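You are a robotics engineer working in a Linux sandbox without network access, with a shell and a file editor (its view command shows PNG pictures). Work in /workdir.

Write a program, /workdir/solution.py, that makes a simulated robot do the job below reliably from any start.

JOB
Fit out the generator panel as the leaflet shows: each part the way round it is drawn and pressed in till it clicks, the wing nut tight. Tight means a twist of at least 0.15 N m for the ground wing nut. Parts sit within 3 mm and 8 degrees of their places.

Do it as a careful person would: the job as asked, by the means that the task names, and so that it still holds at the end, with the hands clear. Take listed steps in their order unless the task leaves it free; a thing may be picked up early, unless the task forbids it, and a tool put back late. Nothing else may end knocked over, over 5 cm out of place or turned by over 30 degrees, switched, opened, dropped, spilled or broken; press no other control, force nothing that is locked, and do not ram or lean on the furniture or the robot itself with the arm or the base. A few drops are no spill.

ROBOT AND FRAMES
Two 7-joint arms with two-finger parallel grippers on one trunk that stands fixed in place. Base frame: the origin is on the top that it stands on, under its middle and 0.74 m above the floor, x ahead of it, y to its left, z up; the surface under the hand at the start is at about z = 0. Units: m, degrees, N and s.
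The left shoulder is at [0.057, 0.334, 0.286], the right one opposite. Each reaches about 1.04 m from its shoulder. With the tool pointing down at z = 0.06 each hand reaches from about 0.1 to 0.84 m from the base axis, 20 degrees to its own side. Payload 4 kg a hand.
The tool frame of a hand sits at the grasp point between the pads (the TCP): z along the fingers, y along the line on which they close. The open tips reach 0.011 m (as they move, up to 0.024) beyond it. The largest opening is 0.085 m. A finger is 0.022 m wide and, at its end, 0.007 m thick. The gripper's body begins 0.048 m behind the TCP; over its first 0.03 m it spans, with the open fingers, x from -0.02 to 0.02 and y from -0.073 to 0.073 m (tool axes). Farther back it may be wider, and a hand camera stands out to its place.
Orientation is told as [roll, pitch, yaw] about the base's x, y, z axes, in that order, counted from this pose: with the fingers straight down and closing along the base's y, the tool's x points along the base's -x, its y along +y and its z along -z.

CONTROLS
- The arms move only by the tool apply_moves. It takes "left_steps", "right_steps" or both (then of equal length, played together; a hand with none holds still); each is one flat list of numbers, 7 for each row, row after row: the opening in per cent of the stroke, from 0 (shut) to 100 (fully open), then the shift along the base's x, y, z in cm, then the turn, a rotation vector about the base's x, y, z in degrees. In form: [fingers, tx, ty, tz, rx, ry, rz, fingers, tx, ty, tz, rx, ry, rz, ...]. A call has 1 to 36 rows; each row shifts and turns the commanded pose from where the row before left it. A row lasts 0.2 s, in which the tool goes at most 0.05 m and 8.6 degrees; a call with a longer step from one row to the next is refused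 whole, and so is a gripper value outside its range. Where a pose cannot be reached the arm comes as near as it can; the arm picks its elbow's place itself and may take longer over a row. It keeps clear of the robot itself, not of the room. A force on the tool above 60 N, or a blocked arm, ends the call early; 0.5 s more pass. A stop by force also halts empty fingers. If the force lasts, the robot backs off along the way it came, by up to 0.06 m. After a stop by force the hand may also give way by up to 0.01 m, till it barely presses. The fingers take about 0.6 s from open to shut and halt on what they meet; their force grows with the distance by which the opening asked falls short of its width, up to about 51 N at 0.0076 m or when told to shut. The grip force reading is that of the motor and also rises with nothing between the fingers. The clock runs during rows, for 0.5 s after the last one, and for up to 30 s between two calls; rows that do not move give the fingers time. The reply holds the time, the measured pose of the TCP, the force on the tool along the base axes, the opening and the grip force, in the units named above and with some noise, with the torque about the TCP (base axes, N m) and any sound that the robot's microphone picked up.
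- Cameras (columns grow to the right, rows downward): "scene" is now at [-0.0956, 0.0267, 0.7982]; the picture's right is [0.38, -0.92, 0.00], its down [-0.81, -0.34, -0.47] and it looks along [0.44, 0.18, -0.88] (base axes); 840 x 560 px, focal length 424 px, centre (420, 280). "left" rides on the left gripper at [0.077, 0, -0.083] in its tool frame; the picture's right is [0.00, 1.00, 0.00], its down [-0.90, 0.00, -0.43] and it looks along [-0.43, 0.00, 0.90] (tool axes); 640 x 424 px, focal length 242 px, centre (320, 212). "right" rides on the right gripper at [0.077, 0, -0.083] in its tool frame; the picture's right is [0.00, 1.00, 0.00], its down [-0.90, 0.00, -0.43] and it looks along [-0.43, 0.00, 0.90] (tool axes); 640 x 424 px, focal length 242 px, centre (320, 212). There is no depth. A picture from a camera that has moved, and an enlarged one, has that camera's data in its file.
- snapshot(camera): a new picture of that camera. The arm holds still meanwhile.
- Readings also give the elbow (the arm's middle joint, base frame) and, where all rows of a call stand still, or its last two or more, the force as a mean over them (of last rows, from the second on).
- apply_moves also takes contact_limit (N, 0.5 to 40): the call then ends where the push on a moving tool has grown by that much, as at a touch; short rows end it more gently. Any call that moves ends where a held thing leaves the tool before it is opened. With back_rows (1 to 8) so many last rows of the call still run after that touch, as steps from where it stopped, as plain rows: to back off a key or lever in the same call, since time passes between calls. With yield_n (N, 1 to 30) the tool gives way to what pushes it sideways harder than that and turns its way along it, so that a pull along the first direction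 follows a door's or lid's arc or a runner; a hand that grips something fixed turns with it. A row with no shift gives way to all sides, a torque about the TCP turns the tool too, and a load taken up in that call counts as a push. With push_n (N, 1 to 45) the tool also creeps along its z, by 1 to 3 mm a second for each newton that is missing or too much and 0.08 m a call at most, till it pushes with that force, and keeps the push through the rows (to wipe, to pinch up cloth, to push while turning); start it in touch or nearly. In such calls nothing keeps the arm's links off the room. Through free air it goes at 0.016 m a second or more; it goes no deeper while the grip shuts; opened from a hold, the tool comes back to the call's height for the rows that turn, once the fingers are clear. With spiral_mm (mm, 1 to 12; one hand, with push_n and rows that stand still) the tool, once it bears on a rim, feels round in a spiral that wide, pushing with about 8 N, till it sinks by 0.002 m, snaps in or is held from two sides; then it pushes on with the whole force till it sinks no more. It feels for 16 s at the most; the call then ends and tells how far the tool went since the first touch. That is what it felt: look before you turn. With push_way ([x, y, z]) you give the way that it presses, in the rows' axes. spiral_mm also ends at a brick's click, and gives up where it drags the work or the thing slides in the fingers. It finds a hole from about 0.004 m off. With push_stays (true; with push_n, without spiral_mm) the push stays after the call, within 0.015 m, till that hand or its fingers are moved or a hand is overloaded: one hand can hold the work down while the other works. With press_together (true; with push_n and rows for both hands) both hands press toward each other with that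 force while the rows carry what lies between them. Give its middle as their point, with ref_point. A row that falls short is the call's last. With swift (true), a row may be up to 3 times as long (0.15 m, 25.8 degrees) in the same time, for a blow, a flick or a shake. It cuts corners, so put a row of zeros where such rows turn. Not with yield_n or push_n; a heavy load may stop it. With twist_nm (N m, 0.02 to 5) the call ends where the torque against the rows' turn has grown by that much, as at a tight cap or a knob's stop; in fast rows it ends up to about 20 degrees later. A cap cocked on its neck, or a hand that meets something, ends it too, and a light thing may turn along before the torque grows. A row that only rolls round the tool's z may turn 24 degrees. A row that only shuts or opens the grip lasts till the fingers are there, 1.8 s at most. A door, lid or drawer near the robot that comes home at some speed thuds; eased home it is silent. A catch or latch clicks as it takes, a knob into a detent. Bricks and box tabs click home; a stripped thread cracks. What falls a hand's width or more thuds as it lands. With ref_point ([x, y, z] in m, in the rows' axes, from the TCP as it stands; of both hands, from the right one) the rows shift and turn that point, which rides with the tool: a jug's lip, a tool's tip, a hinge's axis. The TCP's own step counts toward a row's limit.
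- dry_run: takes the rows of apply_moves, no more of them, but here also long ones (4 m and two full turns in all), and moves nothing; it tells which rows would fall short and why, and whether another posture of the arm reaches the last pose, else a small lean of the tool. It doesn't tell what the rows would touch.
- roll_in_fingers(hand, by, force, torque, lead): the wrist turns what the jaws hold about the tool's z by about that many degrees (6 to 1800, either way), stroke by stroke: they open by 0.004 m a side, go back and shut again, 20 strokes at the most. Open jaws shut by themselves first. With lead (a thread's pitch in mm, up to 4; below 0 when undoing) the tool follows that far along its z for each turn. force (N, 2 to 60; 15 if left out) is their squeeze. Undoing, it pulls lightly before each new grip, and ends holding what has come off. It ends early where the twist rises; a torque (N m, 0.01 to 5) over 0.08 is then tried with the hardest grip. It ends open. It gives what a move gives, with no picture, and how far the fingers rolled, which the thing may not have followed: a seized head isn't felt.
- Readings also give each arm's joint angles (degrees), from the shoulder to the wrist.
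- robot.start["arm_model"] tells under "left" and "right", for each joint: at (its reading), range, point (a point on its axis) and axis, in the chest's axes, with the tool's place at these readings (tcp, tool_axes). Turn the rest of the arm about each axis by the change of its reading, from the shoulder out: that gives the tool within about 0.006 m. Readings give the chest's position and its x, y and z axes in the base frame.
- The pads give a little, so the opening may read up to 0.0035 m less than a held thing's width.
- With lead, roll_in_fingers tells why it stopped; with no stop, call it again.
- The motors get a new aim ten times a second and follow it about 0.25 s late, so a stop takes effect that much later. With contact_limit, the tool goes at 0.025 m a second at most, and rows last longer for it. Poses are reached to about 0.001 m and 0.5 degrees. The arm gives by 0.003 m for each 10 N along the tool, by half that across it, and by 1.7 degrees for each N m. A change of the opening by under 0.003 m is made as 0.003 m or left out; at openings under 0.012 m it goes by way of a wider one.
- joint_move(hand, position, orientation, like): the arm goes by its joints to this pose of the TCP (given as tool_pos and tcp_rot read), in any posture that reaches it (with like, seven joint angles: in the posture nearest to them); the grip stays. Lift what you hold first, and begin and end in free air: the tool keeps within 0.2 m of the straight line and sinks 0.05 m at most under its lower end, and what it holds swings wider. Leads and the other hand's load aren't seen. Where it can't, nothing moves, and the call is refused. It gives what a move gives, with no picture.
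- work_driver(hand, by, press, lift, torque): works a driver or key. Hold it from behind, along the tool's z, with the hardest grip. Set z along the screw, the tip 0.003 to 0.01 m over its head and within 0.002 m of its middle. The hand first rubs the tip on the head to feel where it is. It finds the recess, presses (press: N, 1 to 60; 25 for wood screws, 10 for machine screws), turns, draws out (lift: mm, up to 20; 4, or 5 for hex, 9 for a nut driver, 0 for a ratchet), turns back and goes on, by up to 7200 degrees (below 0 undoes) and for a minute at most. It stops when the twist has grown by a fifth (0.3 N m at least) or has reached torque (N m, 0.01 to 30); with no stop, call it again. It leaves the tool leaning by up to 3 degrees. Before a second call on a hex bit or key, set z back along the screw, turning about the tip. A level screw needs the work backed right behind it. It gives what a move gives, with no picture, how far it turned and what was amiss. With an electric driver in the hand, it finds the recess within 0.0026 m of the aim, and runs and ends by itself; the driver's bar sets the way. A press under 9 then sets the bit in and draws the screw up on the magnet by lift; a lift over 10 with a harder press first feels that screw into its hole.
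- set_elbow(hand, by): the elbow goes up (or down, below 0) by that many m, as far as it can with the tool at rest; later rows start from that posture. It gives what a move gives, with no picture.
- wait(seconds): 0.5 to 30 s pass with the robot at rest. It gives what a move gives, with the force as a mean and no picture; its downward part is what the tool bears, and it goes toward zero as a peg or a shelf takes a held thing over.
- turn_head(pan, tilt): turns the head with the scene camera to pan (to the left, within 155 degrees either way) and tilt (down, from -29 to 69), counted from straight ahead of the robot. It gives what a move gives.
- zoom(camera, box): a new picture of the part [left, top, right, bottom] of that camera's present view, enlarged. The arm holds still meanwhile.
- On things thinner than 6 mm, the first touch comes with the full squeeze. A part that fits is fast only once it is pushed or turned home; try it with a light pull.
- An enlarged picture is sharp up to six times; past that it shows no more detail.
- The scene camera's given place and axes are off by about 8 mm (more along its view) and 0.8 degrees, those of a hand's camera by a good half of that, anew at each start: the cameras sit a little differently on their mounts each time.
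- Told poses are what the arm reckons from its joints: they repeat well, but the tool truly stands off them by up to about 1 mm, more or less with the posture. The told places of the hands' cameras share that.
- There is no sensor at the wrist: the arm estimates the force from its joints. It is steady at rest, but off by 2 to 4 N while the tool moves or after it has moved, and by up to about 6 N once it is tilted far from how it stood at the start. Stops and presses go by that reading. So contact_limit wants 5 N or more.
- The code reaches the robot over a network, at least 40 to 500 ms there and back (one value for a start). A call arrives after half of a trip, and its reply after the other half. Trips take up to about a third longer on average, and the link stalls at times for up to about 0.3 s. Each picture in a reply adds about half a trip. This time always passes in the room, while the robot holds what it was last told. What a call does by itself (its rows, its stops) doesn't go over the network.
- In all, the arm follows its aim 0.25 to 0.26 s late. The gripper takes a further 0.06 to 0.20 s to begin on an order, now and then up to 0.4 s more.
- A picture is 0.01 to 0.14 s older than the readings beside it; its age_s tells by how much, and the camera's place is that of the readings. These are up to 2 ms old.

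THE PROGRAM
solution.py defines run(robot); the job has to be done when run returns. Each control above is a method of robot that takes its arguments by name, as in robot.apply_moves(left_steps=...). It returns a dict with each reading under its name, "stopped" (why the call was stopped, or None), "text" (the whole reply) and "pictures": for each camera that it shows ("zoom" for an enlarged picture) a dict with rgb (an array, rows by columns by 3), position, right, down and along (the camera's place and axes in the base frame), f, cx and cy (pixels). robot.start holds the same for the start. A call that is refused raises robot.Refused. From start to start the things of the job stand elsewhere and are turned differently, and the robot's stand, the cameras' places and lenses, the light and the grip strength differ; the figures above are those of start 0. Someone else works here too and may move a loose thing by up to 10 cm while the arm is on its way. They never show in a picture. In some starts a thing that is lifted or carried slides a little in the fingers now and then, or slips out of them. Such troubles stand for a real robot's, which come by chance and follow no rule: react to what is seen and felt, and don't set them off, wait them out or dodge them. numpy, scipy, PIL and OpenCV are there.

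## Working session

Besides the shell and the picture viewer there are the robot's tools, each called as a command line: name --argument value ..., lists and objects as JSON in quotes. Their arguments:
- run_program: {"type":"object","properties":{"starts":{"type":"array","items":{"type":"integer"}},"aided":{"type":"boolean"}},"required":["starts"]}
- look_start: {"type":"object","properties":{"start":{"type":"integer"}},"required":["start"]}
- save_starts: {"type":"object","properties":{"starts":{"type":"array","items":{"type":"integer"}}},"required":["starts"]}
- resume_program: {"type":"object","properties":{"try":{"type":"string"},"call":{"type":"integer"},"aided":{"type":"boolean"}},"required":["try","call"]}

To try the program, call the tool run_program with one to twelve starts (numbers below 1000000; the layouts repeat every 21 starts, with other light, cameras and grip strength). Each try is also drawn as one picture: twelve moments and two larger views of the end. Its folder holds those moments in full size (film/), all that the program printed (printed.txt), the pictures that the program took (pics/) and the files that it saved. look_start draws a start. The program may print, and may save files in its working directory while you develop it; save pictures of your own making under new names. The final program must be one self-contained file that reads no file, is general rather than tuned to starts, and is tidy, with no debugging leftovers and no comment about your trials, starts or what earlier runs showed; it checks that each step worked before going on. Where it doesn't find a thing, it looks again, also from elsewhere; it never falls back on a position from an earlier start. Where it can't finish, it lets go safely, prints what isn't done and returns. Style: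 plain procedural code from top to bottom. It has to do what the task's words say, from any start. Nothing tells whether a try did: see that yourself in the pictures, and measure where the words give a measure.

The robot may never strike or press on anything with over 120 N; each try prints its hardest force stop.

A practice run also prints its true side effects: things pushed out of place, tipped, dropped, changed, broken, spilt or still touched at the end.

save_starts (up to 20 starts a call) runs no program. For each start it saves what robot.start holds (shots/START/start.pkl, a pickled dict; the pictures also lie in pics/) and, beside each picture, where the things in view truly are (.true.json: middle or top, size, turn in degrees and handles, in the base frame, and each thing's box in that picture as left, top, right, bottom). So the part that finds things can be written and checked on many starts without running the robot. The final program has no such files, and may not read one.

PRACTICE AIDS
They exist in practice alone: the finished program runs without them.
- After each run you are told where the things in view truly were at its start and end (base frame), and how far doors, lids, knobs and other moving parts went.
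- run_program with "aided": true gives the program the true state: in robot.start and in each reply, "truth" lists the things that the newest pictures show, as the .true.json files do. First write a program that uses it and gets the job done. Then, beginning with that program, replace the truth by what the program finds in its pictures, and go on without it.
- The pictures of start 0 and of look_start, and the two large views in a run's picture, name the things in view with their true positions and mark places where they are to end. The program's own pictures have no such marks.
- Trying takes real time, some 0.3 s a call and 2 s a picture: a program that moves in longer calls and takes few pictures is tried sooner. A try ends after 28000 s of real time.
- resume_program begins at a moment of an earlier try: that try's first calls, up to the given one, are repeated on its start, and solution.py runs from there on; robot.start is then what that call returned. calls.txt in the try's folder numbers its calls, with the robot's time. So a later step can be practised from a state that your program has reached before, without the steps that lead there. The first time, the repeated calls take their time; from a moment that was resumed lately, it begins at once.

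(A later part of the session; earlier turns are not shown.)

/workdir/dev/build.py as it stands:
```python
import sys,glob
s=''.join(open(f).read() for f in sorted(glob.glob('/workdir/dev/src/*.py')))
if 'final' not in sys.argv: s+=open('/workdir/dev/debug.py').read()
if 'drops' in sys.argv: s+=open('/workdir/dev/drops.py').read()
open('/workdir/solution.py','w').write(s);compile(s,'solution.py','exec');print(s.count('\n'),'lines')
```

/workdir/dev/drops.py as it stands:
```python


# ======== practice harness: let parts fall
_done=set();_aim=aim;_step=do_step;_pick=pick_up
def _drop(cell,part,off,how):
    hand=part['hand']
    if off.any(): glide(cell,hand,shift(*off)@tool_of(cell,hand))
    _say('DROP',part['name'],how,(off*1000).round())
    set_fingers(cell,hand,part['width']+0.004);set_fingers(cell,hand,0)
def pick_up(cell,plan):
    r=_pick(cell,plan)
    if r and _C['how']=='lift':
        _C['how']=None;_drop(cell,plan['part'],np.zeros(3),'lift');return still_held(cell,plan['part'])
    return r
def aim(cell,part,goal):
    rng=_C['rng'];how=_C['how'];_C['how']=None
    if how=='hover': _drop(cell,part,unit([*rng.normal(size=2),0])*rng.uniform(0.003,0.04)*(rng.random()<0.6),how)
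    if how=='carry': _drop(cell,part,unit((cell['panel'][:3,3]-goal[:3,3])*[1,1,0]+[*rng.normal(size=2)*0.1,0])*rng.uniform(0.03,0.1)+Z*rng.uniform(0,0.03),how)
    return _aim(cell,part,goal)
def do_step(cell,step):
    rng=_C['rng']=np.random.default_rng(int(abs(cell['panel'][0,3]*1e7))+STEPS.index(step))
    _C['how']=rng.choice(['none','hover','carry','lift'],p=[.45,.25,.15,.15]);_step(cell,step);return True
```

resume_program --try "026_start57" --call 364

```text
start 57: the program ran to its end; ended at 912 s after 104 calls; force stops 0; side effects: gp breaker0 is still touched; picture: runs/030_start57/film.png
truly, at the start (base frame, m): ground collar middle [0.108, 0.078, 0.005], turned 19.0 degrees; square outlet middle [0.539, 0.524, 0.017], turned -174.0 degrees; square outlet middle [0.438, 0.466, 0.017], turned 152.0 degrees; reset breaker middle [0.141, 0.331, 0.011], turned 120.0 degrees; reset breaker middle [0.105, -0.078, 0.011], turned 174.0 degrees; round outlet middle [0.138, 0.16, 0.019], turned -62.0 degrees; accessory port middle [0.194, -0.08, 0.017], turned 135.0 degrees; engine switch middle [0.324, 0.582, 0.014], turned 106.0 degrees; volt meter middle [0.418, 0.374, 0.018], turned -140.0 degrees; hour meter middle [0.354, 0.645, 0.016], turned -121.0 degrees; green pilot light middle [0.26, 0.59, 0.013], turned 154.0 degrees; dust cap middle [0.414, 0.031, 0.009], turned 23.0 degrees; ground wing nut middle [0.286, -0.006, 0.009], turned -116.0 degrees; generator panel leaflet middle [0.591, 0.216, 0.133], turned -93.0 degrees
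truly, at the end (base frame, m): square outlet middle [0.259, 0.455, 0.037], turned -90.0 degrees; square outlet middle [0.259, 0.39, 0.037], turned -90.0 degrees; reset breaker middle [0.12, 0.254, 0.08], turned 121.0 degrees; reset breaker middle [0.259, 0.335, 0.042], turned -90.0 degrees; round outlet middle [0.138, 0.16, 0.019], turned -62.0 degrees; accessory port middle [0.194, -0.08, 0.017], turned 135.0 degrees; engine switch middle [0.331, 0.46, 0.042], turned -90.0 degrees; volt meter middle [0.331, 0.395, 0.036], turned -90.0 degrees; hour meter middle [0.331, 0.32, 0.038], turned -90.0 degrees; green pilot light middle [0.331, 0.258, 0.042], turned 63.0 degrees; orange pilot light middle [0.331, 0.211, 0.042], turned 78.0 degrees; dust cap middle [0.414, 0.031, 0.009], turned 23.0 degrees
[(True, np.float64(2.0), True), (True, np.float64(2.0), True), (True, np.float64(1.0), True), (True, np.float64(0.0), True), (True, np.float64(0.0), True), (True, np.float64(3.0), True), (True, np.float64(0.0), True), (True, np.float64(2.0), True), (True, np.float64(2.0), True), (True, np.float64(1.0), True), (True, np.float64(2.0), True), (True, np.float64(1.0), True), (True, np.float64(2.0), True), (True, np.float64(2.0), True), (True, np.float64(2.0), True)]
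```

```bash
cd /workdir/dev; python3 build.py; cp -r src ../tmp/src_v7; df -h /workdir | tail -1
```

```text
2171 lines
/dev/vda        252G  8.4G   73G  11% /
```

run_program --starts '[100,101,102,103,104,105,106,107,108,109,110,111]' --aided true

```text
start 100: the program ran to its end; ended at 963 s after 517 calls; force stops 0; side effects: none; picture: runs/031_start100/film.png
truly, at the start (base frame, m): ground collar middle [0.344, 0.036, 0.005], turned -71.0 degrees; square outlet middle [0.469, 0.158, 0.017], turned 84.0 degrees; square outlet middle [0.312, 0.385, 0.017], turned 0.0 degrees; reset breaker middle [0.224, -0.253, 0.011], turned -80.0 degrees; reset breaker middle [0.066, -0.096, 0.011], turned -142.0 degrees; round outlet middle [0.027, 0.163, 0.019], turned 94.0 degrees; accessory port middle [0.192, 0.014, 0.017], turned -37.0 degrees; engine switch middle [0.688, 0.327, 0.014], turned -145.0 degrees; volt meter middle [0.647, 0.424, 0.018], turned -15.0 degrees; hour meter middle [0.598, 0.259, 0.016], turned 90.0 degrees; green pilot light middle [0.563, 0.4, 0.013], turned 63.0 degrees; orange pilot light middle [0.761, 0.441, 0.013], turned -27.0 degrees; dust cap middle [0.274, -0.039, 0.009], turned -13.0 degrees; ground wing nut middle [-0.034, 0.21, 0.009], turned -1.0 degrees; generator panel leaflet middle [0.539, -0.02, 0.133], turned -138.0 degrees
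truly, at the end (base frame, m): ground collar middle [0.266, 0.081, 0.05], turned -85.0 degrees; square outlet middle [0.434, 0.351, 0.037], turned -135.0 degrees; square outlet middle [0.388, 0.305, 0.037], turned -135.0 degrees; reset breaker middle [0.349, 0.266, 0.042], turned 45.0 degrees; reset breaker middle [0.262, 0.178, 0.042], turned 45.0 degrees; round outlet middle [0.305, 0.222, 0.035], turned -16.0 degrees; accessory port middle [0.22, 0.137, 0.037], turned -29.0 degrees; engine switch middle [0.489, 0.303, 0.042], turned -136.0 degrees; volt meter middle [0.443, 0.257, 0.036], turned -135.0 degrees; hour meter middle [0.39, 0.204, 0.038], turned -135.0 degrees; green pilot light middle [0.346, 0.161, 0.042], turned -12.0 degrees; orange pilot light middle [0.313, 0.127, 0.042], turned 176.0 degrees; dust cap middle [0.22, 0.137, 0.054], turned 31.0 degrees; ground wing nut middle [0.266, 0.081, 0.063], turned -63.0 degrees
All parts are fitted.

start 101: the program ran to its end; ended at 891 s after 504 calls; force stops 0; side effects: none; picture: runs/031_start101/film.png
truly, at the start (base frame, m): ground collar middle [0.711, 0.11, 0.005], turned 52.0 degrees; square outlet middle [0.424, -0.167, 0.017], turned 123.0 degrees; square outlet middle [0.434, -0.254, 0.017], turned -131.0 degrees; reset breaker middle [0.407, 0.11, 0.011], turned -72.0 degrees; reset breaker middle [0.518, 0.169, 0.011], turned -19.0 degrees; round outlet middle [0.527, -0.168, 0.019], turned 141.0 degrees; accessory port middle [0.655, 0.119, 0.017], turned -118.0 degrees; engine switch middle [0.194, 0.045, 0.014], turned -84.0 degrees; volt meter middle [0.259, 0.171, 0.018], turned -33.0 degrees; hour meter middle [0.181, -0.132, 0.016], turned -75.0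 degrees; green pilot light middle [0.506, 0.107, 0.013], turned -61.0 degrees; orange pilot light middle [0.103, 0.088, 0.013], turned -40.0 degrees; dust cap middle [0.826, 0.0, 0.009], turned 115.0 degrees; ground wing nut middle [0.877, 0.19, 0.009], turned 150.0 degrees; generator panel leaflet middle [0.478, 0.345, 0.133], turned 1.0 degrees
truly, at the end (base frame, m): ground collar middle [0.654, 0.031, 0.05], turned 23.0 degrees; square outlet middle [0.41, -0.041, 0.037], turned 0.0 degrees; square outlet middle [0.345, -0.041, 0.037], turned 0.0 degrees; reset breaker middle [0.589, -0.041, 0.042], turned -180.0 degrees; reset breaker middle [0.465, -0.041, 0.042], turned 0.0 degrees; round outlet middle [0.527, -0.041, 0.035], turned 120.0 degrees; accessory port middle [0.648, -0.041, 0.037], turned -86.0 degrees; engine switch middle [0.34, 0.031, 0.042], turned 0.0 degrees; volt meter middle [0.405, 0.031, 0.036], turned 0.0 degrees; hour meter middle [0.48, 0.031, 0.038], turned 0.0 degrees; green pilot light middle [0.543, 0.031, 0.042], turned -120.0 degrees; orange pilot light middle [0.589, 0.031, 0.042], turned -70.0 degrees; dust cap middle [0.648, -0.041, 0.054], turned 87.0 degrees; ground wing nut middle [0.655, 0.031, 0.063], turned -167.0 degrees; generator panel leaflet middle [0.478, 0.345, 0.133], turned 1.0 degrees
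All parts are fitted.

start 102: the program ran to its end; ended at 893 s after 496 calls; force stops 0; side effects: none; picture: runs/031_start102/film.png
truly, at the start (base frame, m): ground collar middle [0.02, 0.149, 0.005], turned 174.0 degrees; square outlet middle [0.396, 0.552, 0.017], turned 62.0 degrees; square outlet middle [0.161, 0.763, 0.017], turned -32.0 degrees; reset breaker middle [0.155, 0.23, 0.011], turned -161.0 degrees; reset breaker middle [0.429, 0.253, 0.011], turned -39.0 degrees; round outlet middle [0.131, -0.075, 0.019], turned -139.0 degrees; accessory port middle [0.411, -0.069, 0.017], turned -109.0 degrees; engine switch middle [0.266, 0.562, 0.014], turned -177.0 degrees; volt meter middle [0.243, 0.645, 0.018], turned 176.0 degrees; hour meter middle [0.258, 0.722, 0.016], turned -2.0 degrees; green pilot light middle [0.172, 0.48, 0.013], turned -125.0 degrees; orange pilot light middle [0.433, 0.667, 0.013], turned 78.0 degrees; dust cap middle [0.363, 0.046, 0.009], turned 97.0 degrees; ground wing nut middle [0.522, 0.017, 0.009], turned -98.0 degrees; generator panel leaflet middle [0.619, 0.337, 0.133], turned -83.0 degrees
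truly, at the end (base frame, m): ground collar middle [0.331, 0.145, 0.05], turned 114.0 degrees; square outlet middle [0.259, 0.39, 0.037], turned -90.0 degrees; square outlet middle [0.259, 0.455, 0.037], turned -90.0 degrees; reset breaker middle [0.259, 0.335, 0.042], turned -90.0 degrees; reset breaker middle [0.259, 0.211, 0.042], turned -90.0 degrees; round outlet middle [0.259, 0.272, 0.035], turned -89.0 degrees; accessory port middle [0.259, 0.152, 0.037], turned -76.0 degrees; engine switch middle [0.331, 0.46, 0.042], turned -90.0 degrees; volt meter middle [0.331, 0.395, 0.036], turned -90.0 degrees; hour meter middle [0.331, 0.32, 0.038], turned -90.0 degrees; green pilot light middle [0.331, 0.258, 0.042], turned 110.0 degrees; orange pilot light middle [0.331, 0.211, 0.042], turned -12.0 degrees; dust cap middle [0.259, 0.152, 0.054], turned 128.0 degrees; ground wing nut middle [0.331, 0.145, 0.063], turned -95.0 degrees
All parts are fitted.

start 103: the program ran to its end; ended at 929 s after 519 calls; force stops 0; side effects: none; picture: runs/031_start103/film.png
truly, at the start (base frame, m): ground collar middle [0.121, 0.176, 0.005], turned 7.0 degrees; square outlet middle [0.821, -0.081, 0.017], turned 155.0 degrees; square outlet middle [0.907, 0.07, 0.017], turned -62.0 degrees; reset breaker middle [0.185, -0.124, 0.011], turned 90.0 degrees; reset breaker middle [0.063, 0.107, 0.011], turned 20.0 degrees; round outlet middle [0.424, 0.139, 0.019], turned -70.0 degrees; accessory port middle [0.061, -0.075, 0.017], turned -157.0 degrees; engine switch middle [0.705, 0.219, 0.014], turned -16.0 degrees; volt meter middle [0.713, -0.041, 0.018], turned 147.0 degrees; hour meter middle [0.505, -0.123, 0.016], turned 115.0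 degrees; green pilot light middle [0.79, 0.038, 0.013], turned 42.0 degrees; orange pilot light middle [0.484, 0.239, 0.013], turned -53.0 degrees; dust cap middle [0.187, 0.137, 0.009], turned -100.0 degrees; ground wing nut middle [0.113, -0.171, 0.009], turned -64.0 degrees; generator panel leaflet middle [0.394, -0.27, 0.133], turned 180.0 degrees
truly, at the end (base frame, m): ground collar middle [0.246, -0.031, 0.05], turned 2.0 degrees; square outlet middle [0.555, 0.041, 0.037], turned 180.0 degrees; square outlet middle [0.49, 0.041, 0.037], turned 180.0 degrees; reset breaker middle [0.435, 0.041, 0.042], turned 0.0 degrees; reset breaker middle [0.311, 0.041, 0.042], turned 1.0 degrees; round outlet middle [0.373, 0.041, 0.035], turned -180.0 degrees; accessory port middle [0.252, 0.041, 0.037], turned -132.0 degrees; engine switch middle [0.56, -0.032, 0.042], turned -179.0 degrees; volt meter middle [0.495, -0.031, 0.036], turned 180.0 degrees; hour meter middle [0.42, -0.031, 0.038], turned 180.0 degrees; green pilot light middle [0.358, -0.031, 0.042], turned -78.0 degrees; orange pilot light middle [0.311, -0.031, 0.042], turned 7.0 degrees; dust cap middle [0.252, 0.041, 0.054], turned -161.0 degrees; ground wing nut middle [0.245, -0.031, 0.063], turned -21.0 degrees; generator panel leaflet middle [0.394, -0.27, 0.133], turned 180.0 degrees
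All parts are fitted.

start 104: the program ran to its end; ended at 886 s after 496 calls; force stops 0; side effects: none; picture: runs/031_start104/film.png
truly, at the start (base frame, m): ground collar middle [0.671, 0.121, 0.005], turned 102.0 degrees; square outlet middle [0.295, -0.176, 0.017], turned -24.0 degrees; square outlet middle [0.065, -0.137, 0.017], turned 37.0 degrees; reset breaker middle [0.834, -0.1, 0.011], turned -129.0 degrees; reset breaker middle [0.76, 0.136, 0.011], turned -30.0 degrees; round outlet middle [0.544, -0.177, 0.019], turned 154.0 degrees; accessory port middle [0.764, -0.254, 0.017], turned 44.0 degrees; engine switch middle [0.209, 0.101, 0.014], turned 148.0 degrees; volt meter middle [0.56, 0.112, 0.018], turned -170.0 degrees; hour meter middle [0.35, 0.134, 0.016], turned -17.0 degrees; green pilot light middle [0.471, 0.142, 0.013], turned 125.0 degrees; orange pilot light middle [0.246, 0.154, 0.013], turned 147.0 degrees; dust cap middle [0.841, 0.051, 0.009], turned 91.0 degrees; ground wing nut middle [0.725, 0.072, 0.009], turned 114.0 degrees; generator panel leaflet middle [0.414, 0.3, 0.133], turned 1.0 degrees
truly, at the end (base frame, m): ground collar middle [0.655, 0.032, 0.05], turned 69.0 degrees; square outlet middle [0.345, -0.041, 0.037], turned 0.0 degrees; square outlet middle [0.41, -0.041, 0.037], turned 0.0 degrees; reset breaker middle [0.589, -0.041, 0.042], turned -179.0 degrees; reset breaker middle [0.465, -0.041, 0.042], turned 180.0 degrees; round outlet middle [0.527, -0.041, 0.035], turned 120.0 degrees; accessory port middle [0.648, -0.041, 0.037], turned 74.0 degrees; engine switch middle [0.34, 0.031, 0.042], turned 0.0 degrees; volt meter middle [0.405, 0.031, 0.036], turned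 0.0 degrees; hour meter middle [0.48, 0.031, 0.038], turned 0.0 degrees; green pilot light middle [0.542, 0.031, 0.042], turned 95.0 degrees; orange pilot light middle [0.589, 0.031, 0.042], turned 86.0 degrees; dust cap middle [0.648, -0.041, 0.054], turned 91.0 degrees; ground wing nut middle [0.655, 0.031, 0.063], turned 44.0 degrees; generator panel leaflet middle [0.414, 0.3, 0.133], turned 1.0 degrees
All parts are fitted.

start 105: the program ran to its end; ended at 1018 s after 492 calls; force stops 0; side effects: none; picture: runs/031_start105/film.png
truly, at the start (base frame, m): ground collar middle [0.396, 0.312, 0.005], turned 140.0 degrees; square outlet middle [0.451, 0.397, 0.017], turned 151.0 degrees; square outlet middle [0.22, 0.541, 0.017], turned -132.0 degrees; reset breaker middle [0.32, -0.023, 0.011], turned -141.0 degrees; reset breaker middle [0.099, 0.079, 0.011], turned -85.0 degrees; round outlet middle [0.484, -0.103, 0.019], turned -1.0 degrees; accessory port middle [0.367, -0.235, 0.017], turned 137.0 degrees; engine switch middle [0.476, 0.718, 0.014], turned -45.0 degrees; volt meter middle [0.216, 0.73, 0.018], turned 48.0 degrees; hour meter middle [0.323, 0.628, 0.016], turned -46.0 degrees; green pilot light middle [0.368, 0.572, 0.013], turned -13.0 degrees; dust cap middle [0.165, -0.091, 0.009], turned 171.0 degrees; ground wing nut middle [0.426, 0.119, 0.009], turned 21.0 degrees; generator panel leaflet middle [0.632, 0.175, 0.133], turned -88.0 degrees
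truly, at the end (base frame, m): ground collar middle [0.331, 0.096, 0.05], turned 111.0 degrees; square outlet middle [0.259, 0.34, 0.037], turned -90.0 degrees; square outlet middle [0.259, 0.405, 0.037], turned -90.0 degrees; reset breaker middle [0.259, 0.285, 0.042], turned -90.0 degrees; reset breaker middle [0.259, 0.161, 0.042], turned -90.0 degrees; round outlet middle [0.259, 0.223, 0.035], turned 30.0 degrees; accessory port middle [0.259, 0.102, 0.037], turned -165.0 degrees; engine switch middle [0.331, 0.41, 0.042], turned -90.0 degrees; volt meter middle [0.331, 0.345, 0.036], turned -90.0 degrees; hour meter middle [0.331, 0.27, 0.038], turned -90.0 degrees; green pilot light middle [0.331, 0.208, 0.042], turned -73.0 degrees; orange pilot light middle [0.331, 0.161, 0.042], turned -166.0 degrees; dust cap middle [0.259, 0.102, 0.054], turned -160.0 degrees; ground wing nut middle [0.331, 0.095, 0.063], turned 100.0 degrees
All parts are fitted.

start 106: the program ran to its end; ended at 931 s after 498 calls; force stops 0; side effects: none; picture: runs/031_start106/film.png
truly, at the start (base frame, m): ground collar middle [0.707, -0.121, 0.005], turned -4.0 degrees; square outlet middle [0.246, 0.101, 0.017], turned -41.0 degrees; square outlet middle [0.269, -0.173, 0.017], turned -119.0 degrees; reset breaker middle [0.533, -0.171, 0.011], turned -116.0 degrees; reset breaker middle [0.717, -0.251, 0.011], turned 129.0 degrees; round outlet middle [0.837, 0.112, 0.019], turned 118.0 degrees; accessory port middle [0.928, 0.002, 0.017], turned 6.0 degrees; engine switch middle [0.427, 0.15, 0.014], turned -64.0 degrees; volt meter middle [0.05, -0.142, 0.018], turned 58.0 degrees; hour meter middle [0.192, -0.032, 0.016], turned 79.0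 degrees; green pilot light middle [0.236, 0.181, 0.013], turned -20.0 degrees; orange pilot light middle [0.357, 0.106, 0.013], turned 132.0 degrees; dust cap middle [0.698, 0.145, 0.009], turned 173.0 degrees; ground wing nut middle [0.599, 0.123, 0.009], turned 107.0 degrees; generator panel leaflet middle [0.537, 0.301, 0.133], turned 0.0 degrees
truly, at the end (base frame, m): ground collar middle [0.654, 0.031, 0.05], turned -35.0 degrees; square outlet middle [0.345, -0.041, 0.037], turned 0.0 degrees; square outlet middle [0.41, -0.041, 0.037], turned 0.0 degrees; reset breaker middle [0.465, -0.041, 0.042], turned -180.0 degrees; reset breaker middle [0.589, -0.041, 0.042], turned -180.0 degrees; round outlet middle [0.527, -0.041, 0.035], turned 120.0 degrees; accessory port middle [0.648, -0.041, 0.037], turned 40.0 degrees; engine switch middle [0.34, 0.031, 0.042], turned 0.0 degrees; volt meter middle [0.405, 0.031, 0.036], turned 0.0 degrees; hour meter middle [0.48, 0.031, 0.038], turned 0.0 degrees; green pilot light middle [0.542, 0.031, 0.042], turned 11.0 degrees; orange pilot light middle [0.589, 0.031, 0.042], turned 72.0 degrees; dust cap middle [0.648, -0.041, 0.054], turned 143.0 degrees; ground wing nut middle [0.655, 0.031, 0.063], turned -179.0 degrees; generator panel leaflet middle [0.537, 0.301, 0.133], turned 0.0 degrees
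All parts are fitted.

start 107: the program ran to its end; ended at 74 s after 39 calls; force stops 0; side effects: none; picture: runs/031_start107/film.png
truly, at the start (base frame, m): ground collar middle [0.745, 0.16, 0.005], turned 92.0 degrees; square outlet middle [0.539, -0.21, 0.017], turned 73.0 degrees; square outlet middle [0.322, -0.11, 0.017], turned -88.0 degrees; reset breaker middle [0.829, 0.041, 0.011], turned -164.0 degrees; reset breaker middle [0.843, -0.044, 0.011], turned 120.0 degrees; round outlet middle [0.724, -0.201, 0.019], turned -86.0 degrees; accessory port middle [0.628, -0.159, 0.017], turned 68.0 degrees; engine switch middle [0.19, -0.063, 0.014], turned 135.0 degrees; volt meter middle [0.542, 0.131, 0.018], turned 154.0 degrees; hour meter middle [0.169, 0.141, 0.016], turned 35.0 degrees; green pilot light middle [0.257, -0.248, 0.013], turned -81.0 degrees; orange pilot light middle [0.261, -0.149, 0.013], turned 96.0 degrees; dust cap middle [0.669, 0.11, 0.009], turned -24.0 degrees; ground wing nut middle [0.892, 0.145, 0.009], turned -8.0 degrees; generator panel leaflet middle [0.559, 0.294, 0.133], turned 0.0 degrees
truly, at the end (base frame, m): ground collar middle [0.745, 0.16, 0.005], turned 92.0 degrees; square outlet middle [0.539, -0.21, 0.017], turned 73.0 degrees; square outlet middle [0.322, -0.11, 0.017], turned -88.0 degrees; reset breaker middle [0.829, 0.041, 0.011], turned -164.0 degrees; reset breaker middle [0.843, -0.044, 0.011], turned 120.0 degrees; round outlet middle [0.724, -0.201, 0.019], turned -86.0 degrees; accessory port middle [0.628, -0.159, 0.017], turned 68.0 degrees; engine switch middle [0.19, -0.063, 0.014], turned 135.0 degrees; volt meter middle [0.542, 0.131, 0.018], turned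 154.0 degrees; green pilot light middle [0.257, -0.248, 0.013], turned -81.0 degrees; orange pilot light middle [0.261, -0.149, 0.013], turned 96.0 degrees; dust cap middle [0.669, 0.11, 0.009], turned -24.0 degrees; ground wing nut middle [0.892, 0.145, 0.009], turned -8.0 degrees; generator panel leaflet middle [0.559, 0.294, 0.133], turned 0.0 degrees
Not done: the panel could not be found and measured, so nothing is fitted.

start 108: the program ran to its end; ended at 975 s after 474 calls; force stops 0; side effects: none; picture: runs/031_start108/film.png
truly, at the start (base frame, m): ground collar middle [0.241, -0.192, 0.005], turned -59.0 degrees; square outlet middle [0.517, 0.469, 0.017], turned -117.0 degrees; square outlet middle [0.364, 0.475, 0.017], turned -167.0 degrees; reset breaker middle [0.392, -0.152, 0.011], turned -145.0 degrees; reset breaker middle [0.391, -0.27, 0.011], turned -92.0 degrees; round outlet middle [0.156, 0.193, 0.019], turned 168.0 degrees; accessory port middle [0.248, -0.252, 0.017], turned -82.0 degrees; volt meter middle [0.384, 0.589, 0.018], turned -9.0 degrees; hour meter middle [0.445, 0.27, 0.016], turned -175.0 degrees; green pilot light middle [0.136, 0.276, 0.013], turned -98.0 degrees; dust cap middle [0.202, -0.107, 0.009], turned 106.0 degrees; ground wing nut middle [0.428, -0.011, 0.009], turned -67.0 degrees; generator panel leaflet middle [0.607, 0.075, 0.133], turned -95.0 degrees; terminal box middle [0.67, -0.485, 0.025], turned -78.0 degrees
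truly, at the end (base frame, m): ground collar middle [0.332, -0.005, 0.05], turned -28.0 degrees; square outlet middle [0.259, 0.305, 0.037], turned -90.0 degrees; square outlet middle [0.259, 0.24, 0.037], turned -90.0 degrees; reset breaker middle [0.259, 0.061, 0.042], turned -90.0 degrees; reset breaker middle [0.259, 0.185, 0.042], turned -90.0 degrees; round outlet middle [0.259, 0.123, 0.035], turned 150.0 degrees; accessory port middle [0.259, 0.002, 0.037], turned -77.0 degrees; engine switch middle [0.331, 0.31, 0.042], turned -90.0 degrees; volt meter middle [0.331, 0.245, 0.036], turned -90.0 degrees; hour meter middle [0.331, 0.17, 0.038], turned -90.0 degrees; green pilot light middle [0.331, 0.108, 0.042], turned -12.0 degrees; orange pilot light middle [0.331, 0.061, 0.042], turned -100.0 degrees; dust cap middle [0.259, 0.002, 0.054], turned 104.0 degrees; ground wing nut middle [0.331, -0.005, 0.063], turned -13.0 degrees
All parts are fitted.

start 109: the program ran to its end; ended at 907 s after 473 calls; force stops 0; side effects: none; picture: runs/031_start109/film.png
truly, at the start (base frame, m): ground collar middle [0.621, 0.182, 0.005], turned 98.0 degrees; square outlet middle [0.418, -0.161, 0.017], turned -73.0 degrees; square outlet middle [0.202, 0.256, 0.017], turned 93.0 degrees; reset breaker middle [0.83, 0.04, 0.011], turned 69.0 degrees; reset breaker middle [0.751, 0.133, 0.011], turned -137.0 degrees; round outlet middle [0.516, -0.185, 0.019], turned 100.0 degrees; accessory port middle [0.704, -0.159, 0.017], turned 170.0 degrees; engine switch middle [0.19, -0.075, 0.014], turned -80.0 degrees; volt meter middle [0.064, 0.104, 0.018], turned -137.0 degrees; hour meter middle [0.302, -0.148, 0.016], turned -62.0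 degrees; green pilot light middle [0.198, 0.129, 0.013], turned -14.0 degrees; orange pilot light middle [0.277, 0.15, 0.013], turned 96.0 degrees; dust cap middle [0.617, 0.128, 0.009], turned -126.0 degrees; ground wing nut middle [0.763, -0.034, 0.009], turned 48.0 degrees; generator panel leaflet middle [0.535, 0.318, 0.133], turned -3.0 degrees
truly, at the end (base frame, m): ground collar middle [0.655, 0.031, 0.05], turned 97.0 degrees; square outlet middle [0.345, -0.041, 0.037], turned 0.0 degrees; square outlet middle [0.41, -0.041, 0.037], turned 0.0 degrees; reset breaker middle [0.465, -0.041, 0.042], turned 0.0 degrees; reset breaker middle [0.589, -0.041, 0.042], turned 180.0 degrees; round outlet middle [0.527, -0.041, 0.035], turned 0.0 degrees; accessory port middle [0.648, -0.041, 0.037], turned -165.0 degrees; engine switch middle [0.34, 0.031, 0.042], turned 0.0 degrees; volt meter middle [0.405, 0.031, 0.036], turned 0.0 degrees; hour meter middle [0.48, 0.031, 0.038], turned 0.0 degrees; green pilot light middle [0.542, 0.031, 0.042], turned -74.0 degrees; orange pilot light middle [0.589, 0.031, 0.042], turned 66.0 degrees; dust cap middle [0.648, -0.041, 0.054], turned -156.0 degrees; ground wing nut middle [0.655, 0.031, 0.063], turned -10.0 degrees; generator panel leaflet middle [0.535, 0.318, 0.133], turned -3.0 degrees
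All parts are fitted.

start 110: the program ran to its end; ended at 1126 s after 551 calls; force stops 0; side effects: none; picture: runs/031_start110/film.png
truly, at the start (base frame, m): ground collar middle [0.031, 0.115, 0.005], turned -35.0 degrees; square outlet middle [0.573, 0.265, 0.017], turned 176.0 degrees; square outlet middle [0.711, 0.348, 0.017], turned -138.0 degrees; reset breaker middle [0.299, -0.019, 0.011], turned -127.0 degrees; reset breaker middle [0.142, 0.173, 0.011], turned 100.0 degrees; round outlet middle [0.326, -0.161, 0.019], turned 134.0 degrees; accessory port middle [0.198, -0.035, 0.017], turned -99.0 degrees; engine switch middle [0.564, 0.39, 0.014], turned 45.0 degrees; volt meter middle [0.238, 0.513, 0.018], turned 65.0 degrees; hour meter middle [0.18, 0.392, 0.016], turned -144.0 degrees; green pilot light middle [0.667, 0.531, 0.013], turned 158.0 degrees; orange pilot light middle [0.468, 0.463, 0.013], turned 12.0 degrees; dust cap middle [0.066, 0.072, 0.009], turned 50.0 degrees; ground wing nut middle [0.102, -0.046, 0.009], turned -12.0 degrees; generator panel leaflet middle [0.598, 0.048, 0.133], turned -143.0 degrees
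truly, at the end (base frame, m): ground collar middle [0.267, 0.081, 0.05], turned -141.0 degrees; square outlet middle [0.388, 0.305, 0.037], turned -135.0 degrees; square outlet middle [0.434, 0.351, 0.037], turned -135.0 degrees; reset breaker middle [0.349, 0.266, 0.042], turned 45.0 degrees; reset breaker middle [0.262, 0.178, 0.042], turned 45.0 degrees; round outlet middle [0.305, 0.222, 0.035], turned -135.0 degrees; accessory port middle [0.22, 0.137, 0.037], turned -89.0 degrees; engine switch middle [0.489, 0.303, 0.042], turned -135.0 degrees; volt meter middle [0.443, 0.257, 0.036], turned -135.0 degrees; hour meter middle [0.39, 0.204, 0.038], turned -135.0 degrees; green pilot light middle [0.346, 0.161, 0.042], turned 114.0 degrees; orange pilot light middle [0.313, 0.127, 0.042], turned -34.0 degrees; dust cap middle [0.22, 0.137, 0.054], turned 34.0 degrees; ground wing nut middle [0.266, 0.081, 0.063], turned -60.0 degrees
All parts are fitted.

start 111: the program ran to its end; ended at 955 s after 493 calls; force stops 0; side effects: none; picture: runs/031_start111/film.png
truly, at the start (base frame, m): ground collar middle [0.335, -0.078, 0.005], turned 42.0 degrees; square outlet middle [0.543, 0.253, 0.017], turned -76.0 degrees; square outlet middle [0.253, 0.414, 0.017], turned -121.0 degrees; reset breaker middle [0.33, -0.147, 0.011], turned -163.0 degrees; reset breaker middle [0.066, -0.062, 0.011], turned -23.0 degrees; round outlet middle [0.312, -0.226, 0.019], turned 54.0 degrees; accessory port middle [0.08, 0.213, 0.017], turned -81.0 degrees; engine switch middle [0.205, 0.355, 0.014], turned 172.0 degrees; volt meter middle [0.52, 0.433, 0.018], turned 100.0 degrees; hour meter middle [0.401, 0.059, 0.016], turned 58.0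 degrees; green pilot light middle [0.415, 0.127, 0.013], turned 64.0 degrees; orange pilot light middle [0.51, 0.148, 0.013], turned 87.0 degrees; dust cap middle [0.292, -0.01, 0.009], turned 9.0 degrees; ground wing nut middle [-0.037, -0.124, 0.009], turned -62.0 degrees; generator panel leaflet middle [0.593, -0.011, 0.133], turned -131.0 degrees
truly, at the end (base frame, m): square outlet middle [0.363, 0.28, 0.037], turned -135.0 degrees; square outlet middle [0.317, 0.234, 0.037], turned -135.0 degrees; reset breaker middle [0.279, 0.195, 0.042], turned 45.0 degrees; reset breaker middle [0.191, 0.108, 0.042], turned 45.0 degrees; round outlet middle [0.235, 0.151, 0.035], turned 105.0 degrees; accessory port middle [0.149, 0.066, 0.037], turned 27.0 degrees; engine switch middle [0.418, 0.233, 0.042], turned -135.0 degrees; volt meter middle [0.372, 0.187, 0.036], turned -135.0 degrees; hour meter middle [0.319, 0.134, 0.038], turned -135.0 degrees; green pilot light middle [0.275, 0.09, 0.042], turned 19.0 degrees; orange pilot light middle [0.242, 0.057, 0.042], turned 73.0 degrees; dust cap middle [0.149, 0.066, 0.054], turned 25.0 degrees; ground wing nut middle [0.195, 0.01, 0.063], turned -30.0 degrees
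All parts are fitted.
```

```bash
cd /workdir/dev; python3 t_sum.py 031; cut -c1-200 ../runs/031_start107/log.txt
```

```text
## 031_start100 ['END real 1479'] 
   ok   volt meter      pickF1 revF1
   ok   engine switch   left1 search1 pickF1 REF2
   ok   orange pilot li search1
   ok   accessory port  left1 tips1
## 031_start101 ['END real 1396'] 
   ok   volt meter      left1 tips1
   ok   reset breaker   REF2
   ok   round outlet    left1 tips1
   ok   accessory port  tips1
## 031_start102 ['END real 1450'] 
   ok   engine switch   left1 search1 bringF1 swingF1
   ok   green pilot lig pickF1 revF1
   ok   accessory port  tips1
## 031_start103 ['END real 1481'] 
   ok   ground collar   pickF1 revF1
   ok   reset breaker   tips1
   ok   accessory port  tips1
## 031_start104 ['END real 1358'] 
   ok   reset breaker   REF2
   ok   accessory port  tips1
## 031_start105 ['END real 1523'] 
   ok   orange pilot li tips1
   ok   accessory port  tips1
## 031_start106 ['END real 1437'] 
   ok   accessory port  tips1
## 031_start107 ['END real 156'] 
## 031_start108 ['END real 1415'] 
   ok   hour meter      pickF1 revF1
   ok   accessory port  tips1
## 031_start109 ['END real 1417'] 
   ok   accessory port  tips1
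## 031_start110 ['END real 1646'] 
   ok   ground collar   pickF1 revF1
   ok   reset breaker   tips1 shunt1 hunt3
   ok   round outlet    left1 tips1
   ok   accessory port  tips1
## 031_start111 ['END real 1437'] 
   ok   reset breaker   search1 revF1 hunt1
[  26.5] find_work False [0.488 0.542 0.042] 4.4 None
[  51.9] find_work False [0.053 0.72  0.042] -61.1 None
[  72.8] find_work False [0.051 0.722 0.042] 119.7 None
[  72.8] END real 156 {'fit': 5, 'ask': 0, 'look': 0, 'find_work': 20}
```

View /workdir/runs/031_start107/film.png

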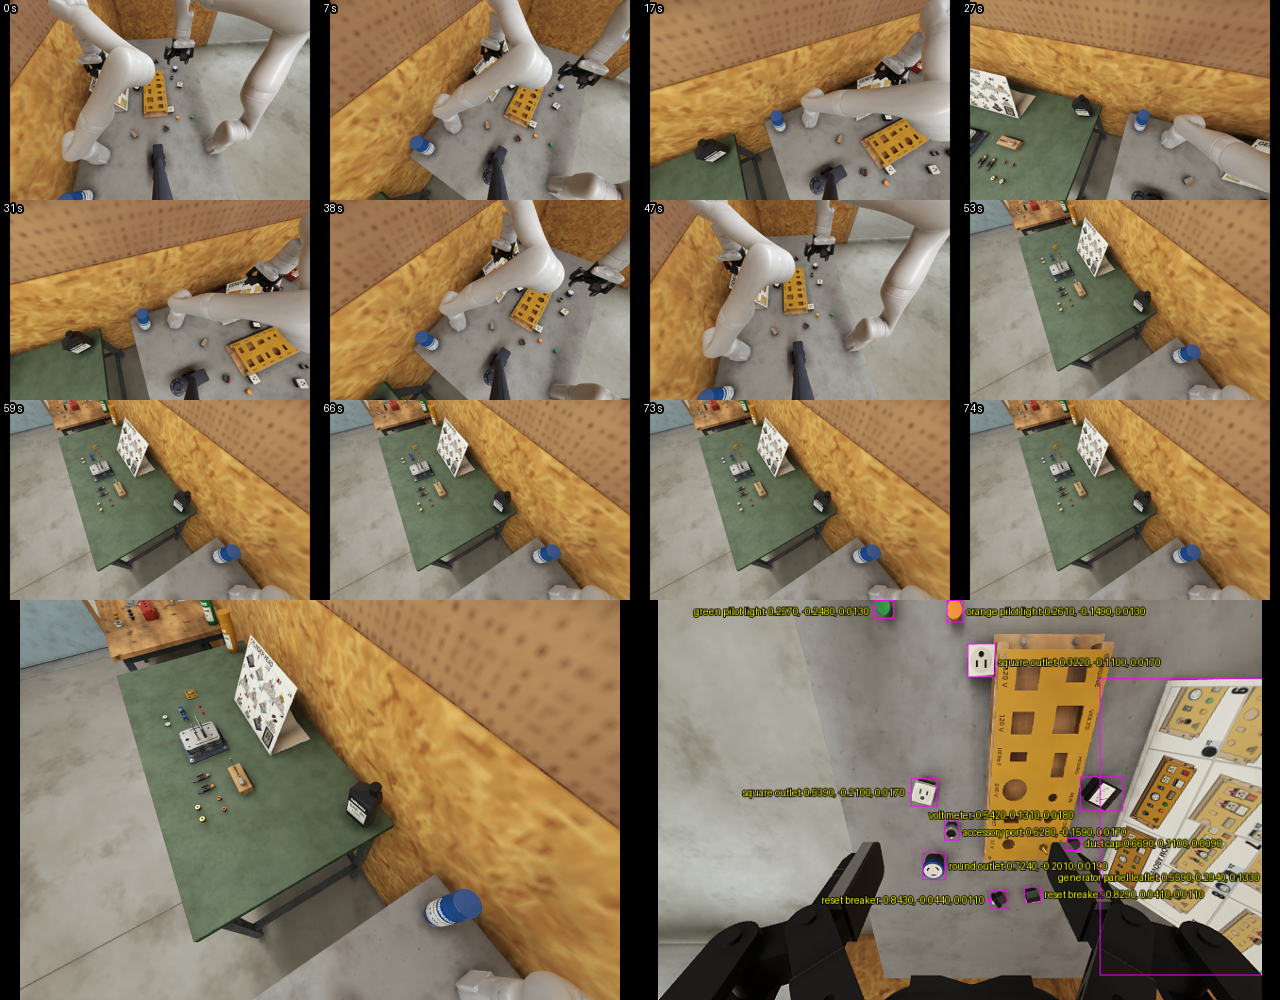

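save_starts --starts '[107,60,61,62,63,64,65,66,67,68,69,70,71,72,73,74,75,76,77,78]'

```text
shots/107: start.pkl, pics/000_scene.true.json, pics/000_right.true.json, pics/000_left.true.json
shots/60: start.pkl, pics/000_scene.true.json, pics/000_right.true.json, pics/000_left.true.json
shots/61: start.pkl, pics/000_scene.true.json, pics/000_right.true.json, pics/000_left.true.json
shots/62: start.pkl, pics/000_scene.true.json, pics/000_right.true.json, pics/000_left.true.json
shots/63: start.pkl, pics/000_scene.true.json, pics/000_right.true.json, pics/000_left.true.json
shots/64: start.pkl, pics/000_scene.true.json, pics/000_right.true.json, pics/000_left.true.json
shots/65: start.pkl, pics/000_scene.true.json, pics/000_right.true.json, pics/000_left.true.json
shots/66: start.pkl, pics/000_scene.true.json, pics/000_right.true.json, pics/000_left.true.json
shots/67: start.pkl, pics/000_scene.true.json, pics/000_right.true.json, pics/000_left.true.json
shots/68: start.pkl, pics/000_scene.true.json, pics/000_right.true.json, pics/000_left.true.json
shots/69: start.pkl, pics/000_scene.true.json, pics/000_right.true.json, pics/000_left.true.json
shots/70: start.pkl, pics/000_scene.true.json, pics/000_right.true.json, pics/000_left.true.json
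shots/71: start.pkl, pics/000_scene.true.json, pics/000_right.true.json, pics/000_left.true.json
shots/72: start.pkl, pics/000_scene.true.json, pics/000_right.true.json, pics/000_left.true.json
shots/73: start.pkl, pics/000_scene.true.json, pics/000_right.true.json, pics/000_left.true.json
shots/74: start.pkl, pics/000_scene.true.json, pics/000_right.true.json, pics/000_left.true.json
shots/75: start.pkl, pics/000_scene.true.json, pics/000_right.true.json, pics/000_left.true.json
shots/76: start.pkl, pics/000_scene.true.json, pics/000_right.true.json, pics/000_left.true.json
shots/77: start.pkl, pics/000_scene.true.json, pics/000_right.true.json, pics/000_left.true.json
shots/78: start.pkl, pics/000_scene.true.json, pics/000_right.true.json, pics/000_left.true.json
```

save_starts --starts '[79,80,81,82,83,84,85,86,87,88,89,90,91,92,93,94,95,96,97,98]'

```text
shots/79: start.pkl, pics/000_scene.true.json, pics/000_right.true.json, pics/000_left.true.json
shots/80: start.pkl, pics/000_scene.true.json, pics/000_right.true.json, pics/000_left.true.json
shots/81: start.pkl, pics/000_scene.true.json, pics/000_right.true.json, pics/000_left.true.json
shots/82: start.pkl, pics/000_scene.true.json, pics/000_right.true.json, pics/000_left.true.json
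shots/83: start.pkl, pics/000_scene.true.json, pics/000_right.true.json, pics/000_left.true.json
shots/84: start.pkl, pics/000_scene.true.json, pics/000_right.true.json, pics/000_left.true.json
shots/85: start.pkl, pics/000_scene.true.json, pics/000_right.true.json, pics/000_left.true.json
shots/86: start.pkl, pics/000_scene.true.json, pics/000_right.true.json, pics/000_left.true.json
shots/87: start.pkl, pics/000_scene.true.json, pics/000_right.true.json, pics/000_left.true.json
shots/88: start.pkl, pics/000_scene.true.json, pics/000_right.true.json, pics/000_left.true.json
shots/89: start.pkl, pics/000_scene.true.json, pics/000_right.true.json, pics/000_left.true.json
shots/90: start.pkl, pics/000_scene.true.json, pics/000_right.true.json, pics/000_left.true.json
shots/91: start.pkl, pics/000_scene.true.json, pics/000_right.true.json, pics/000_left.true.json
shots/92: start.pkl, pics/000_scene.true.json, pics/000_right.true.json, pics/000_left.true.json
shots/93: start.pkl, pics/000_scene.true.json, pics/000_right.true.json, pics/000_left.true.json
shots/94: start.pkl, pics/000_scene.true.json, pics/000_right.true.json, pics/000_left.true.json
shots/95: start.pkl, pics/000_scene.true.json, pics/000_right.true.json, pics/000_left.true.json
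shots/96: start.pkl, pics/000_scene.true.json, pics/000_right.true.json, pics/000_left.true.json
shots/97: start.pkl, pics/000_scene.true.json, pics/000_right.true.json, pics/000_left.true.json
shots/98: start.pkl, pics/000_scene.true.json, pics/000_right.true.json, pics/000_left.true.json
```

save_starts --starts '[128,149,170,191,212,233,127,148,169,190,130,151,172,135,156,177,143,164,145,146]'

```text
shots/128: start.pkl, pics/000_scene.true.json, pics/000_right.true.json, pics/000_left.true.json
shots/149: start.pkl, pics/000_scene.true.json, pics/000_right.true.json, pics/000_left.true.json
shots/170: start.pkl, pics/000_scene.true.json, pics/000_right.true.json, pics/000_left.true.json
shots/191: start.pkl, pics/000_scene.true.json, pics/000_right.true.json, pics/000_left.true.json
shots/212: start.pkl, pics/000_scene.true.json, pics/000_right.true.json, pics/000_left.true.json
shots/233: start.pkl, pics/000_scene.true.json, pics/000_right.true.json, pics/000_left.true.json
shots/127: start.pkl, pics/000_scene.true.json, pics/000_right.true.json, pics/000_left.true.json
shots/148: start.pkl, pics/000_scene.true.json, pics/000_right.true.json, pics/000_left.true.json
shots/169: start.pkl, pics/000_scene.true.json, pics/000_right.true.json, pics/000_left.true.json
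shots/190: start.pkl, pics/000_scene.true.json, pics/000_right.true.json, pics/000_left.true.json
shots/130: start.pkl, pics/000_scene.true.json, pics/000_right.true.json, pics/000_left.true.json
shots/151: start.pkl, pics/000_scene.true.json, pics/000_right.true.json, pics/000_left.true.json
shots/172: start.pkl, pics/000_scene.true.json, pics/000_right.true.json, pics/000_left.true.json
shots/135: start.pkl, pics/000_scene.true.json, pics/000_right.true.json, pics/000_left.true.json
shots/156: start.pkl, pics/000_scene.true.json, pics/000_right.true.json, pics/000_left.true.json
shots/177: start.pkl, pics/000_scene.true.json, pics/000_right.true.json, pics/000_left.true.json
shots/143: start.pkl, pics/000_scene.true.json, pics/000_right.true.json, pics/000_left.true.json
shots/164: start.pkl, pics/000_scene.true.json, pics/000_right.true.json, pics/000_left.true.json
shots/145: start.pkl, pics/000_scene.true.json, pics/000_right.true.json, pics/000_left.true.json
shots/146: start.pkl, pics/000_scene.true.json, pics/000_right.true.json, pics/000_left.true.json
```

```bash
cd /workdir/dev; cat src/c_fit.py | sed -n 1,160p; grep -n -A14 "^LEAFLET" src/b_models.py
```

```text
# ---------------------------------------------------------------- laying a model over a picture

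def project(view, points):
    local = (np.asarray(points) - view["pose"][:3, 3]) @ view["pose"][:3, :3]
    return local[..., :2] / np.maximum(local[..., 2:], 1e-3) * view["f"] + view["centre"]


def point_under(view, pixels, height):
    """Where the rays through pixels come down to this height."""
    slopes = (np.asarray(pixels) - view["centre"]) / view["f"]
    rays = slopes @ view["pose"][:3, :2].T + view["pose"][:3, 2]
    return view["pose"][:3, 3] + rays * (height - view["pose"][2, 3]) / np.minimum(rays[..., 2:], -1e-3)


def in_picture(view, points, border=0):
    pixels = project(view, points)
    return ((pixels > border) & (pixels < np.array(view["image"].shape[1::-1]) - border)).all(-1)


def pixel_size(view, point):
    return np.maximum((point - view["pose"][:3, 3]) @ view["pose"][:3, 2], 0.02) / view["f"]


def sample(image, pixels):
    """The image's values at an array (rows x columns x 2) of places."""
    return cv2.remap(image, (pixels - 0.5).astype(np.float32), None, cv2.INTER_LINEAR, borderMode=cv2.BORDER_REPLICATE)


def hidden_by(planes, eye, points):
    """Which points a convex piece hides from the eye."""
    outside = points @ planes[:, :3].T + planes[:, 3] + 0.05 * MM
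    rate = unit(eye - points) @ planes[:, :3].T
    crossing = -outside / np.where(np.abs(rate) < 1e-9, 1e-9, rate)
    enter = np.where(rate <= -1e-9, crossing, 0).max(1)
    leave = np.minimum(np.where(rate > -1e-9, crossing, np.inf).min(1), length(eye - points))
    return leave > np.maximum(enter, 0)


def screened(screens, eye, points):
    """Which points any of these placed pieces hides from the eye."""
    hidden = np.zeros(len(points), bool)
    ways = unit(points - eye)
    for screen in screens:
        near = length(np.cross(ways, screen["middle"] - eye)) < screen["radius"]
        hidden[near] |= hidden_by(screen["planes"], eye, points[near])
    return hidden


def outline_points(shape, pose, view, screens=()):
    """Indices of the model's edge points that show as an outline or a marking in this view."""
    eye = carry(inverse(pose), view["pose"][:3, 3])
    sight = eye - shape["points"]
    chosen = np.flatnonzero(((sight * shape["first"]).sum(1) > 0) != ((sight * shape["second"]).sum(1) > 0))
    for index, piece in enumerate(shape["pieces"]):
        if piece["planes"] is not None:
            chosen = chosen[(shape["owner"][chosen] == index) | ~hidden_by(piece["planes"], eye, shape["points"][chosen])]
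    points = carry(pose, shape["points"][chosen])
    return chosen[in_picture(view, points, 4) & ~screened(screens, view["pose"][:3, 3], points)]


def seen_spans(shape, pose, view, chosen):
    """The length of outline that each of these points stands for, as foreshortened in the view."""
    sight = unit(carry(inverse(pose), view["pose"][:3, 3]) - shape["points"][chosen])
    return shape["span"][chosen] * length(np.cross(sight, shape["along"][chosen]))


def edge_profiles(shape, pose, view, chosen, reach):
    """Search the picture across each outline point, from reach pixels inside to as far outside.

    Returns the points' pixels, the outward directions, how clear an edge (0 to 1) lies at each
    step, and where exactly it lies."""
    points = carry(pose, shape["points"][chosen])
    pixels = project(view, points)
    along, outward = (unit(project(view, points + 0.1 * MM * shape[way][chosen] @ pose[:3, :3].T) - pixels)
                      for way in ("along", "outward"))
    across = along[:, ::-1] * [1, -1]
    across *= np.where((across * outward).sum(1) < 0, -1, 1)[:, None]
    steps = np.arange(-reach - 2, reach + 3)
    line = pixels[:, None] + steps[:, None] * across[:, None]
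    profile = sum(sample(view["image"], line + side * along[:, None]) for side in (-2, -1, 0, 1, 2)) / 5
    change = profile[:, 2:] - profile[:, :-2]
    slope = length(change)
    before, peak, after = slope[:, :-2], slope[:, 1:-1], slope[:, 2:]
    contrast = peak / np.sqrt(profile[:, 2:-2].mean(2) + 20)
    clear = np.where((peak >= before) & (peak > after), contrast ** 2 / (contrast ** 2 + 1), 0)
    clear *= 0.8 + 0.2 * np.minimum(contrast / 6, 1)
    clear[shape["darker"][chosen, None] * change[:, 1:-1].sum(2) < 0] *= 0.2
    exactly = steps[2:-2] + np.clip(0.5 * (before - after) / np.minimum(before - 2 * peak + after, -1e-3), -0.5, 0.5)
    return pixels, across, clear, exactly


def find_edges(shape, pose, view, chosen, slack):
    """The picture's edge next to each outline point: its place, its normal and how clear and near it is."""
    pixels, across, clear, exactly = edge_profiles(shape, pose, view, chosen, int(3 * slack))
    worth = clear * np.exp(-0.5 * (exactly / slack) ** 2)
    best = np.arange(len(chosen)), worth.argmax(1)
    return pixels + exactly[best][:, None] * across, across, worth[best]


def outline_slopes(view, pivot, step, points, across):
    """How far each outline point moves outward in the picture for each of the six ways to nudge the pivot."""
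    moved = [project(view, carry(nudged(pivot, step + one), points)) for one in [np.zeros(6), *1e-6 * np.eye(6)]]
    return ((moved[1:] - moved[0]) * across).sum(2).T * 1e6


def likeliest_step(clear, slopes, weights, centre, freedom, slack):
    """Try many steps at once and breed from the best: the step that lays most outline on clear edges."""
    random = np.random.default_rng(0)
    reach = clear.shape[1] // 2
    steps = np.vstack([np.zeros(6), centre + random.normal(size=(1500, 6)) * freedom])
    for width in np.geomspace(max(reach / 8, slack), slack, 5):
        taps = np.arange(-int(2 * width), int(2 * width) + 1)
        near = ndimage.grey_dilation(clear, structure=-0.25 * (taps[None] / width) ** 2)
        near[:, [0, -1]] = 0
        columns = np.clip(steps @ slopes.T + reach + 0.5, 0, 2 * reach).astype(int)
        worth = near[np.arange(len(near)), columns] @ weights - 0.01 * (((steps - centre) / freedom) ** 2).sum(1)
        best = steps[np.argsort(-worth)[:40]]
        spread = inverse(slopes.T @ (slopes * weights[:, None]) / (0.6 * width) ** 2 + np.diag(4 / freedom ** 2))
        steps = np.vstack([best, np.repeat(best, 20, axis=0) + random.normal(size=(800, 6)) @ np.linalg.cholesky(spread).T])
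    return best[0]


def fit(shape, pose, view, freedom, axes=np.eye(3), screens=()):
    """Move a model until its outline lies on the picture's edges.

    freedom tells how far off the pose may be along (mm) and about (degrees) the given axes.
    Returns the pose and the share of the outline that was met."""
    pivot = frame(axes, carry(pose, shape["middle"]))
    relative = inverse(pivot) @ pose
    freedom = np.maximum(freedom, 1e-3) * np.repeat([MM, np.radians(1)], 3)
    slack = max(1.0, 0.25 * MM / pixel_size(view, pivot[:3, 3]))
    step, met = np.zeros(6), 0.0
    for stage in range(7):
        chosen = outline_points(shape, pose, view, screens)
        if len(chosen) < 8:
            return pose, 0.0
        if stage < 2:
            chosen = chosen[::1 + len(chosen) // 250]
        found, across, worth = find_edges(shape, pose, view, chosen, slack)
        points = carry(relative, shape["points"][chosen])
        slopes = outline_slopes(view, pivot, step, points, across)
        weights = seen_spans(shape, pose, view, chosen)
        weights /= weights.sum()
        met = worth @ weights
        if stage < 2:
            reach = int(np.clip(2.5 * np.percentile(length(slopes * freedom), 80), 3 * slack, 80))
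            clear = edge_profiles(shape, pose, view, chosen, reach)[2]
            step = step + likeliest_step(clear, slopes, weights, -step, freedom, slack)
        elif stage < 6:
            miss = ((project(view, carry(pose, shape["points"][chosen])) - found) * across).sum(1)
            weights *= 60 * worth / slack ** 2
            step = step + np.linalg.solve(slopes.T @ (slopes * weights[:, None]) + np.diag(1 / freedom ** 2),
                                          -slopes.T @ (weights * miss) - step / freedom ** 2)
        pose = nudged(pivot, step) @ relative
    return pose, met
136:LEAFLET = solid("pale", *[np.array([[x, 0, 0], [x, 146, 263], [x, 195, 0]]) for x in (-210, 210)])
137:LEAFLET_CORNERS = np.array([[210, 0, 0], [210, 146, 263], [-210, 146, 263], [-210, 0, 0]]) * MM
138:LEAFLET_FACE = model([dict(colour="pale", corners=LEAFLET_CORNERS, planes=None,
139-                           edges=[[a, b, -Y, Y, (a + b) / 2 - LEAFLET_CORNERS.mean(0)]
140-                                  for a, b in zip(LEAFLET_CORNERS, np.roll(LEAFLET_CORNERS, -1, axis=0))])], 5 * MM)
```

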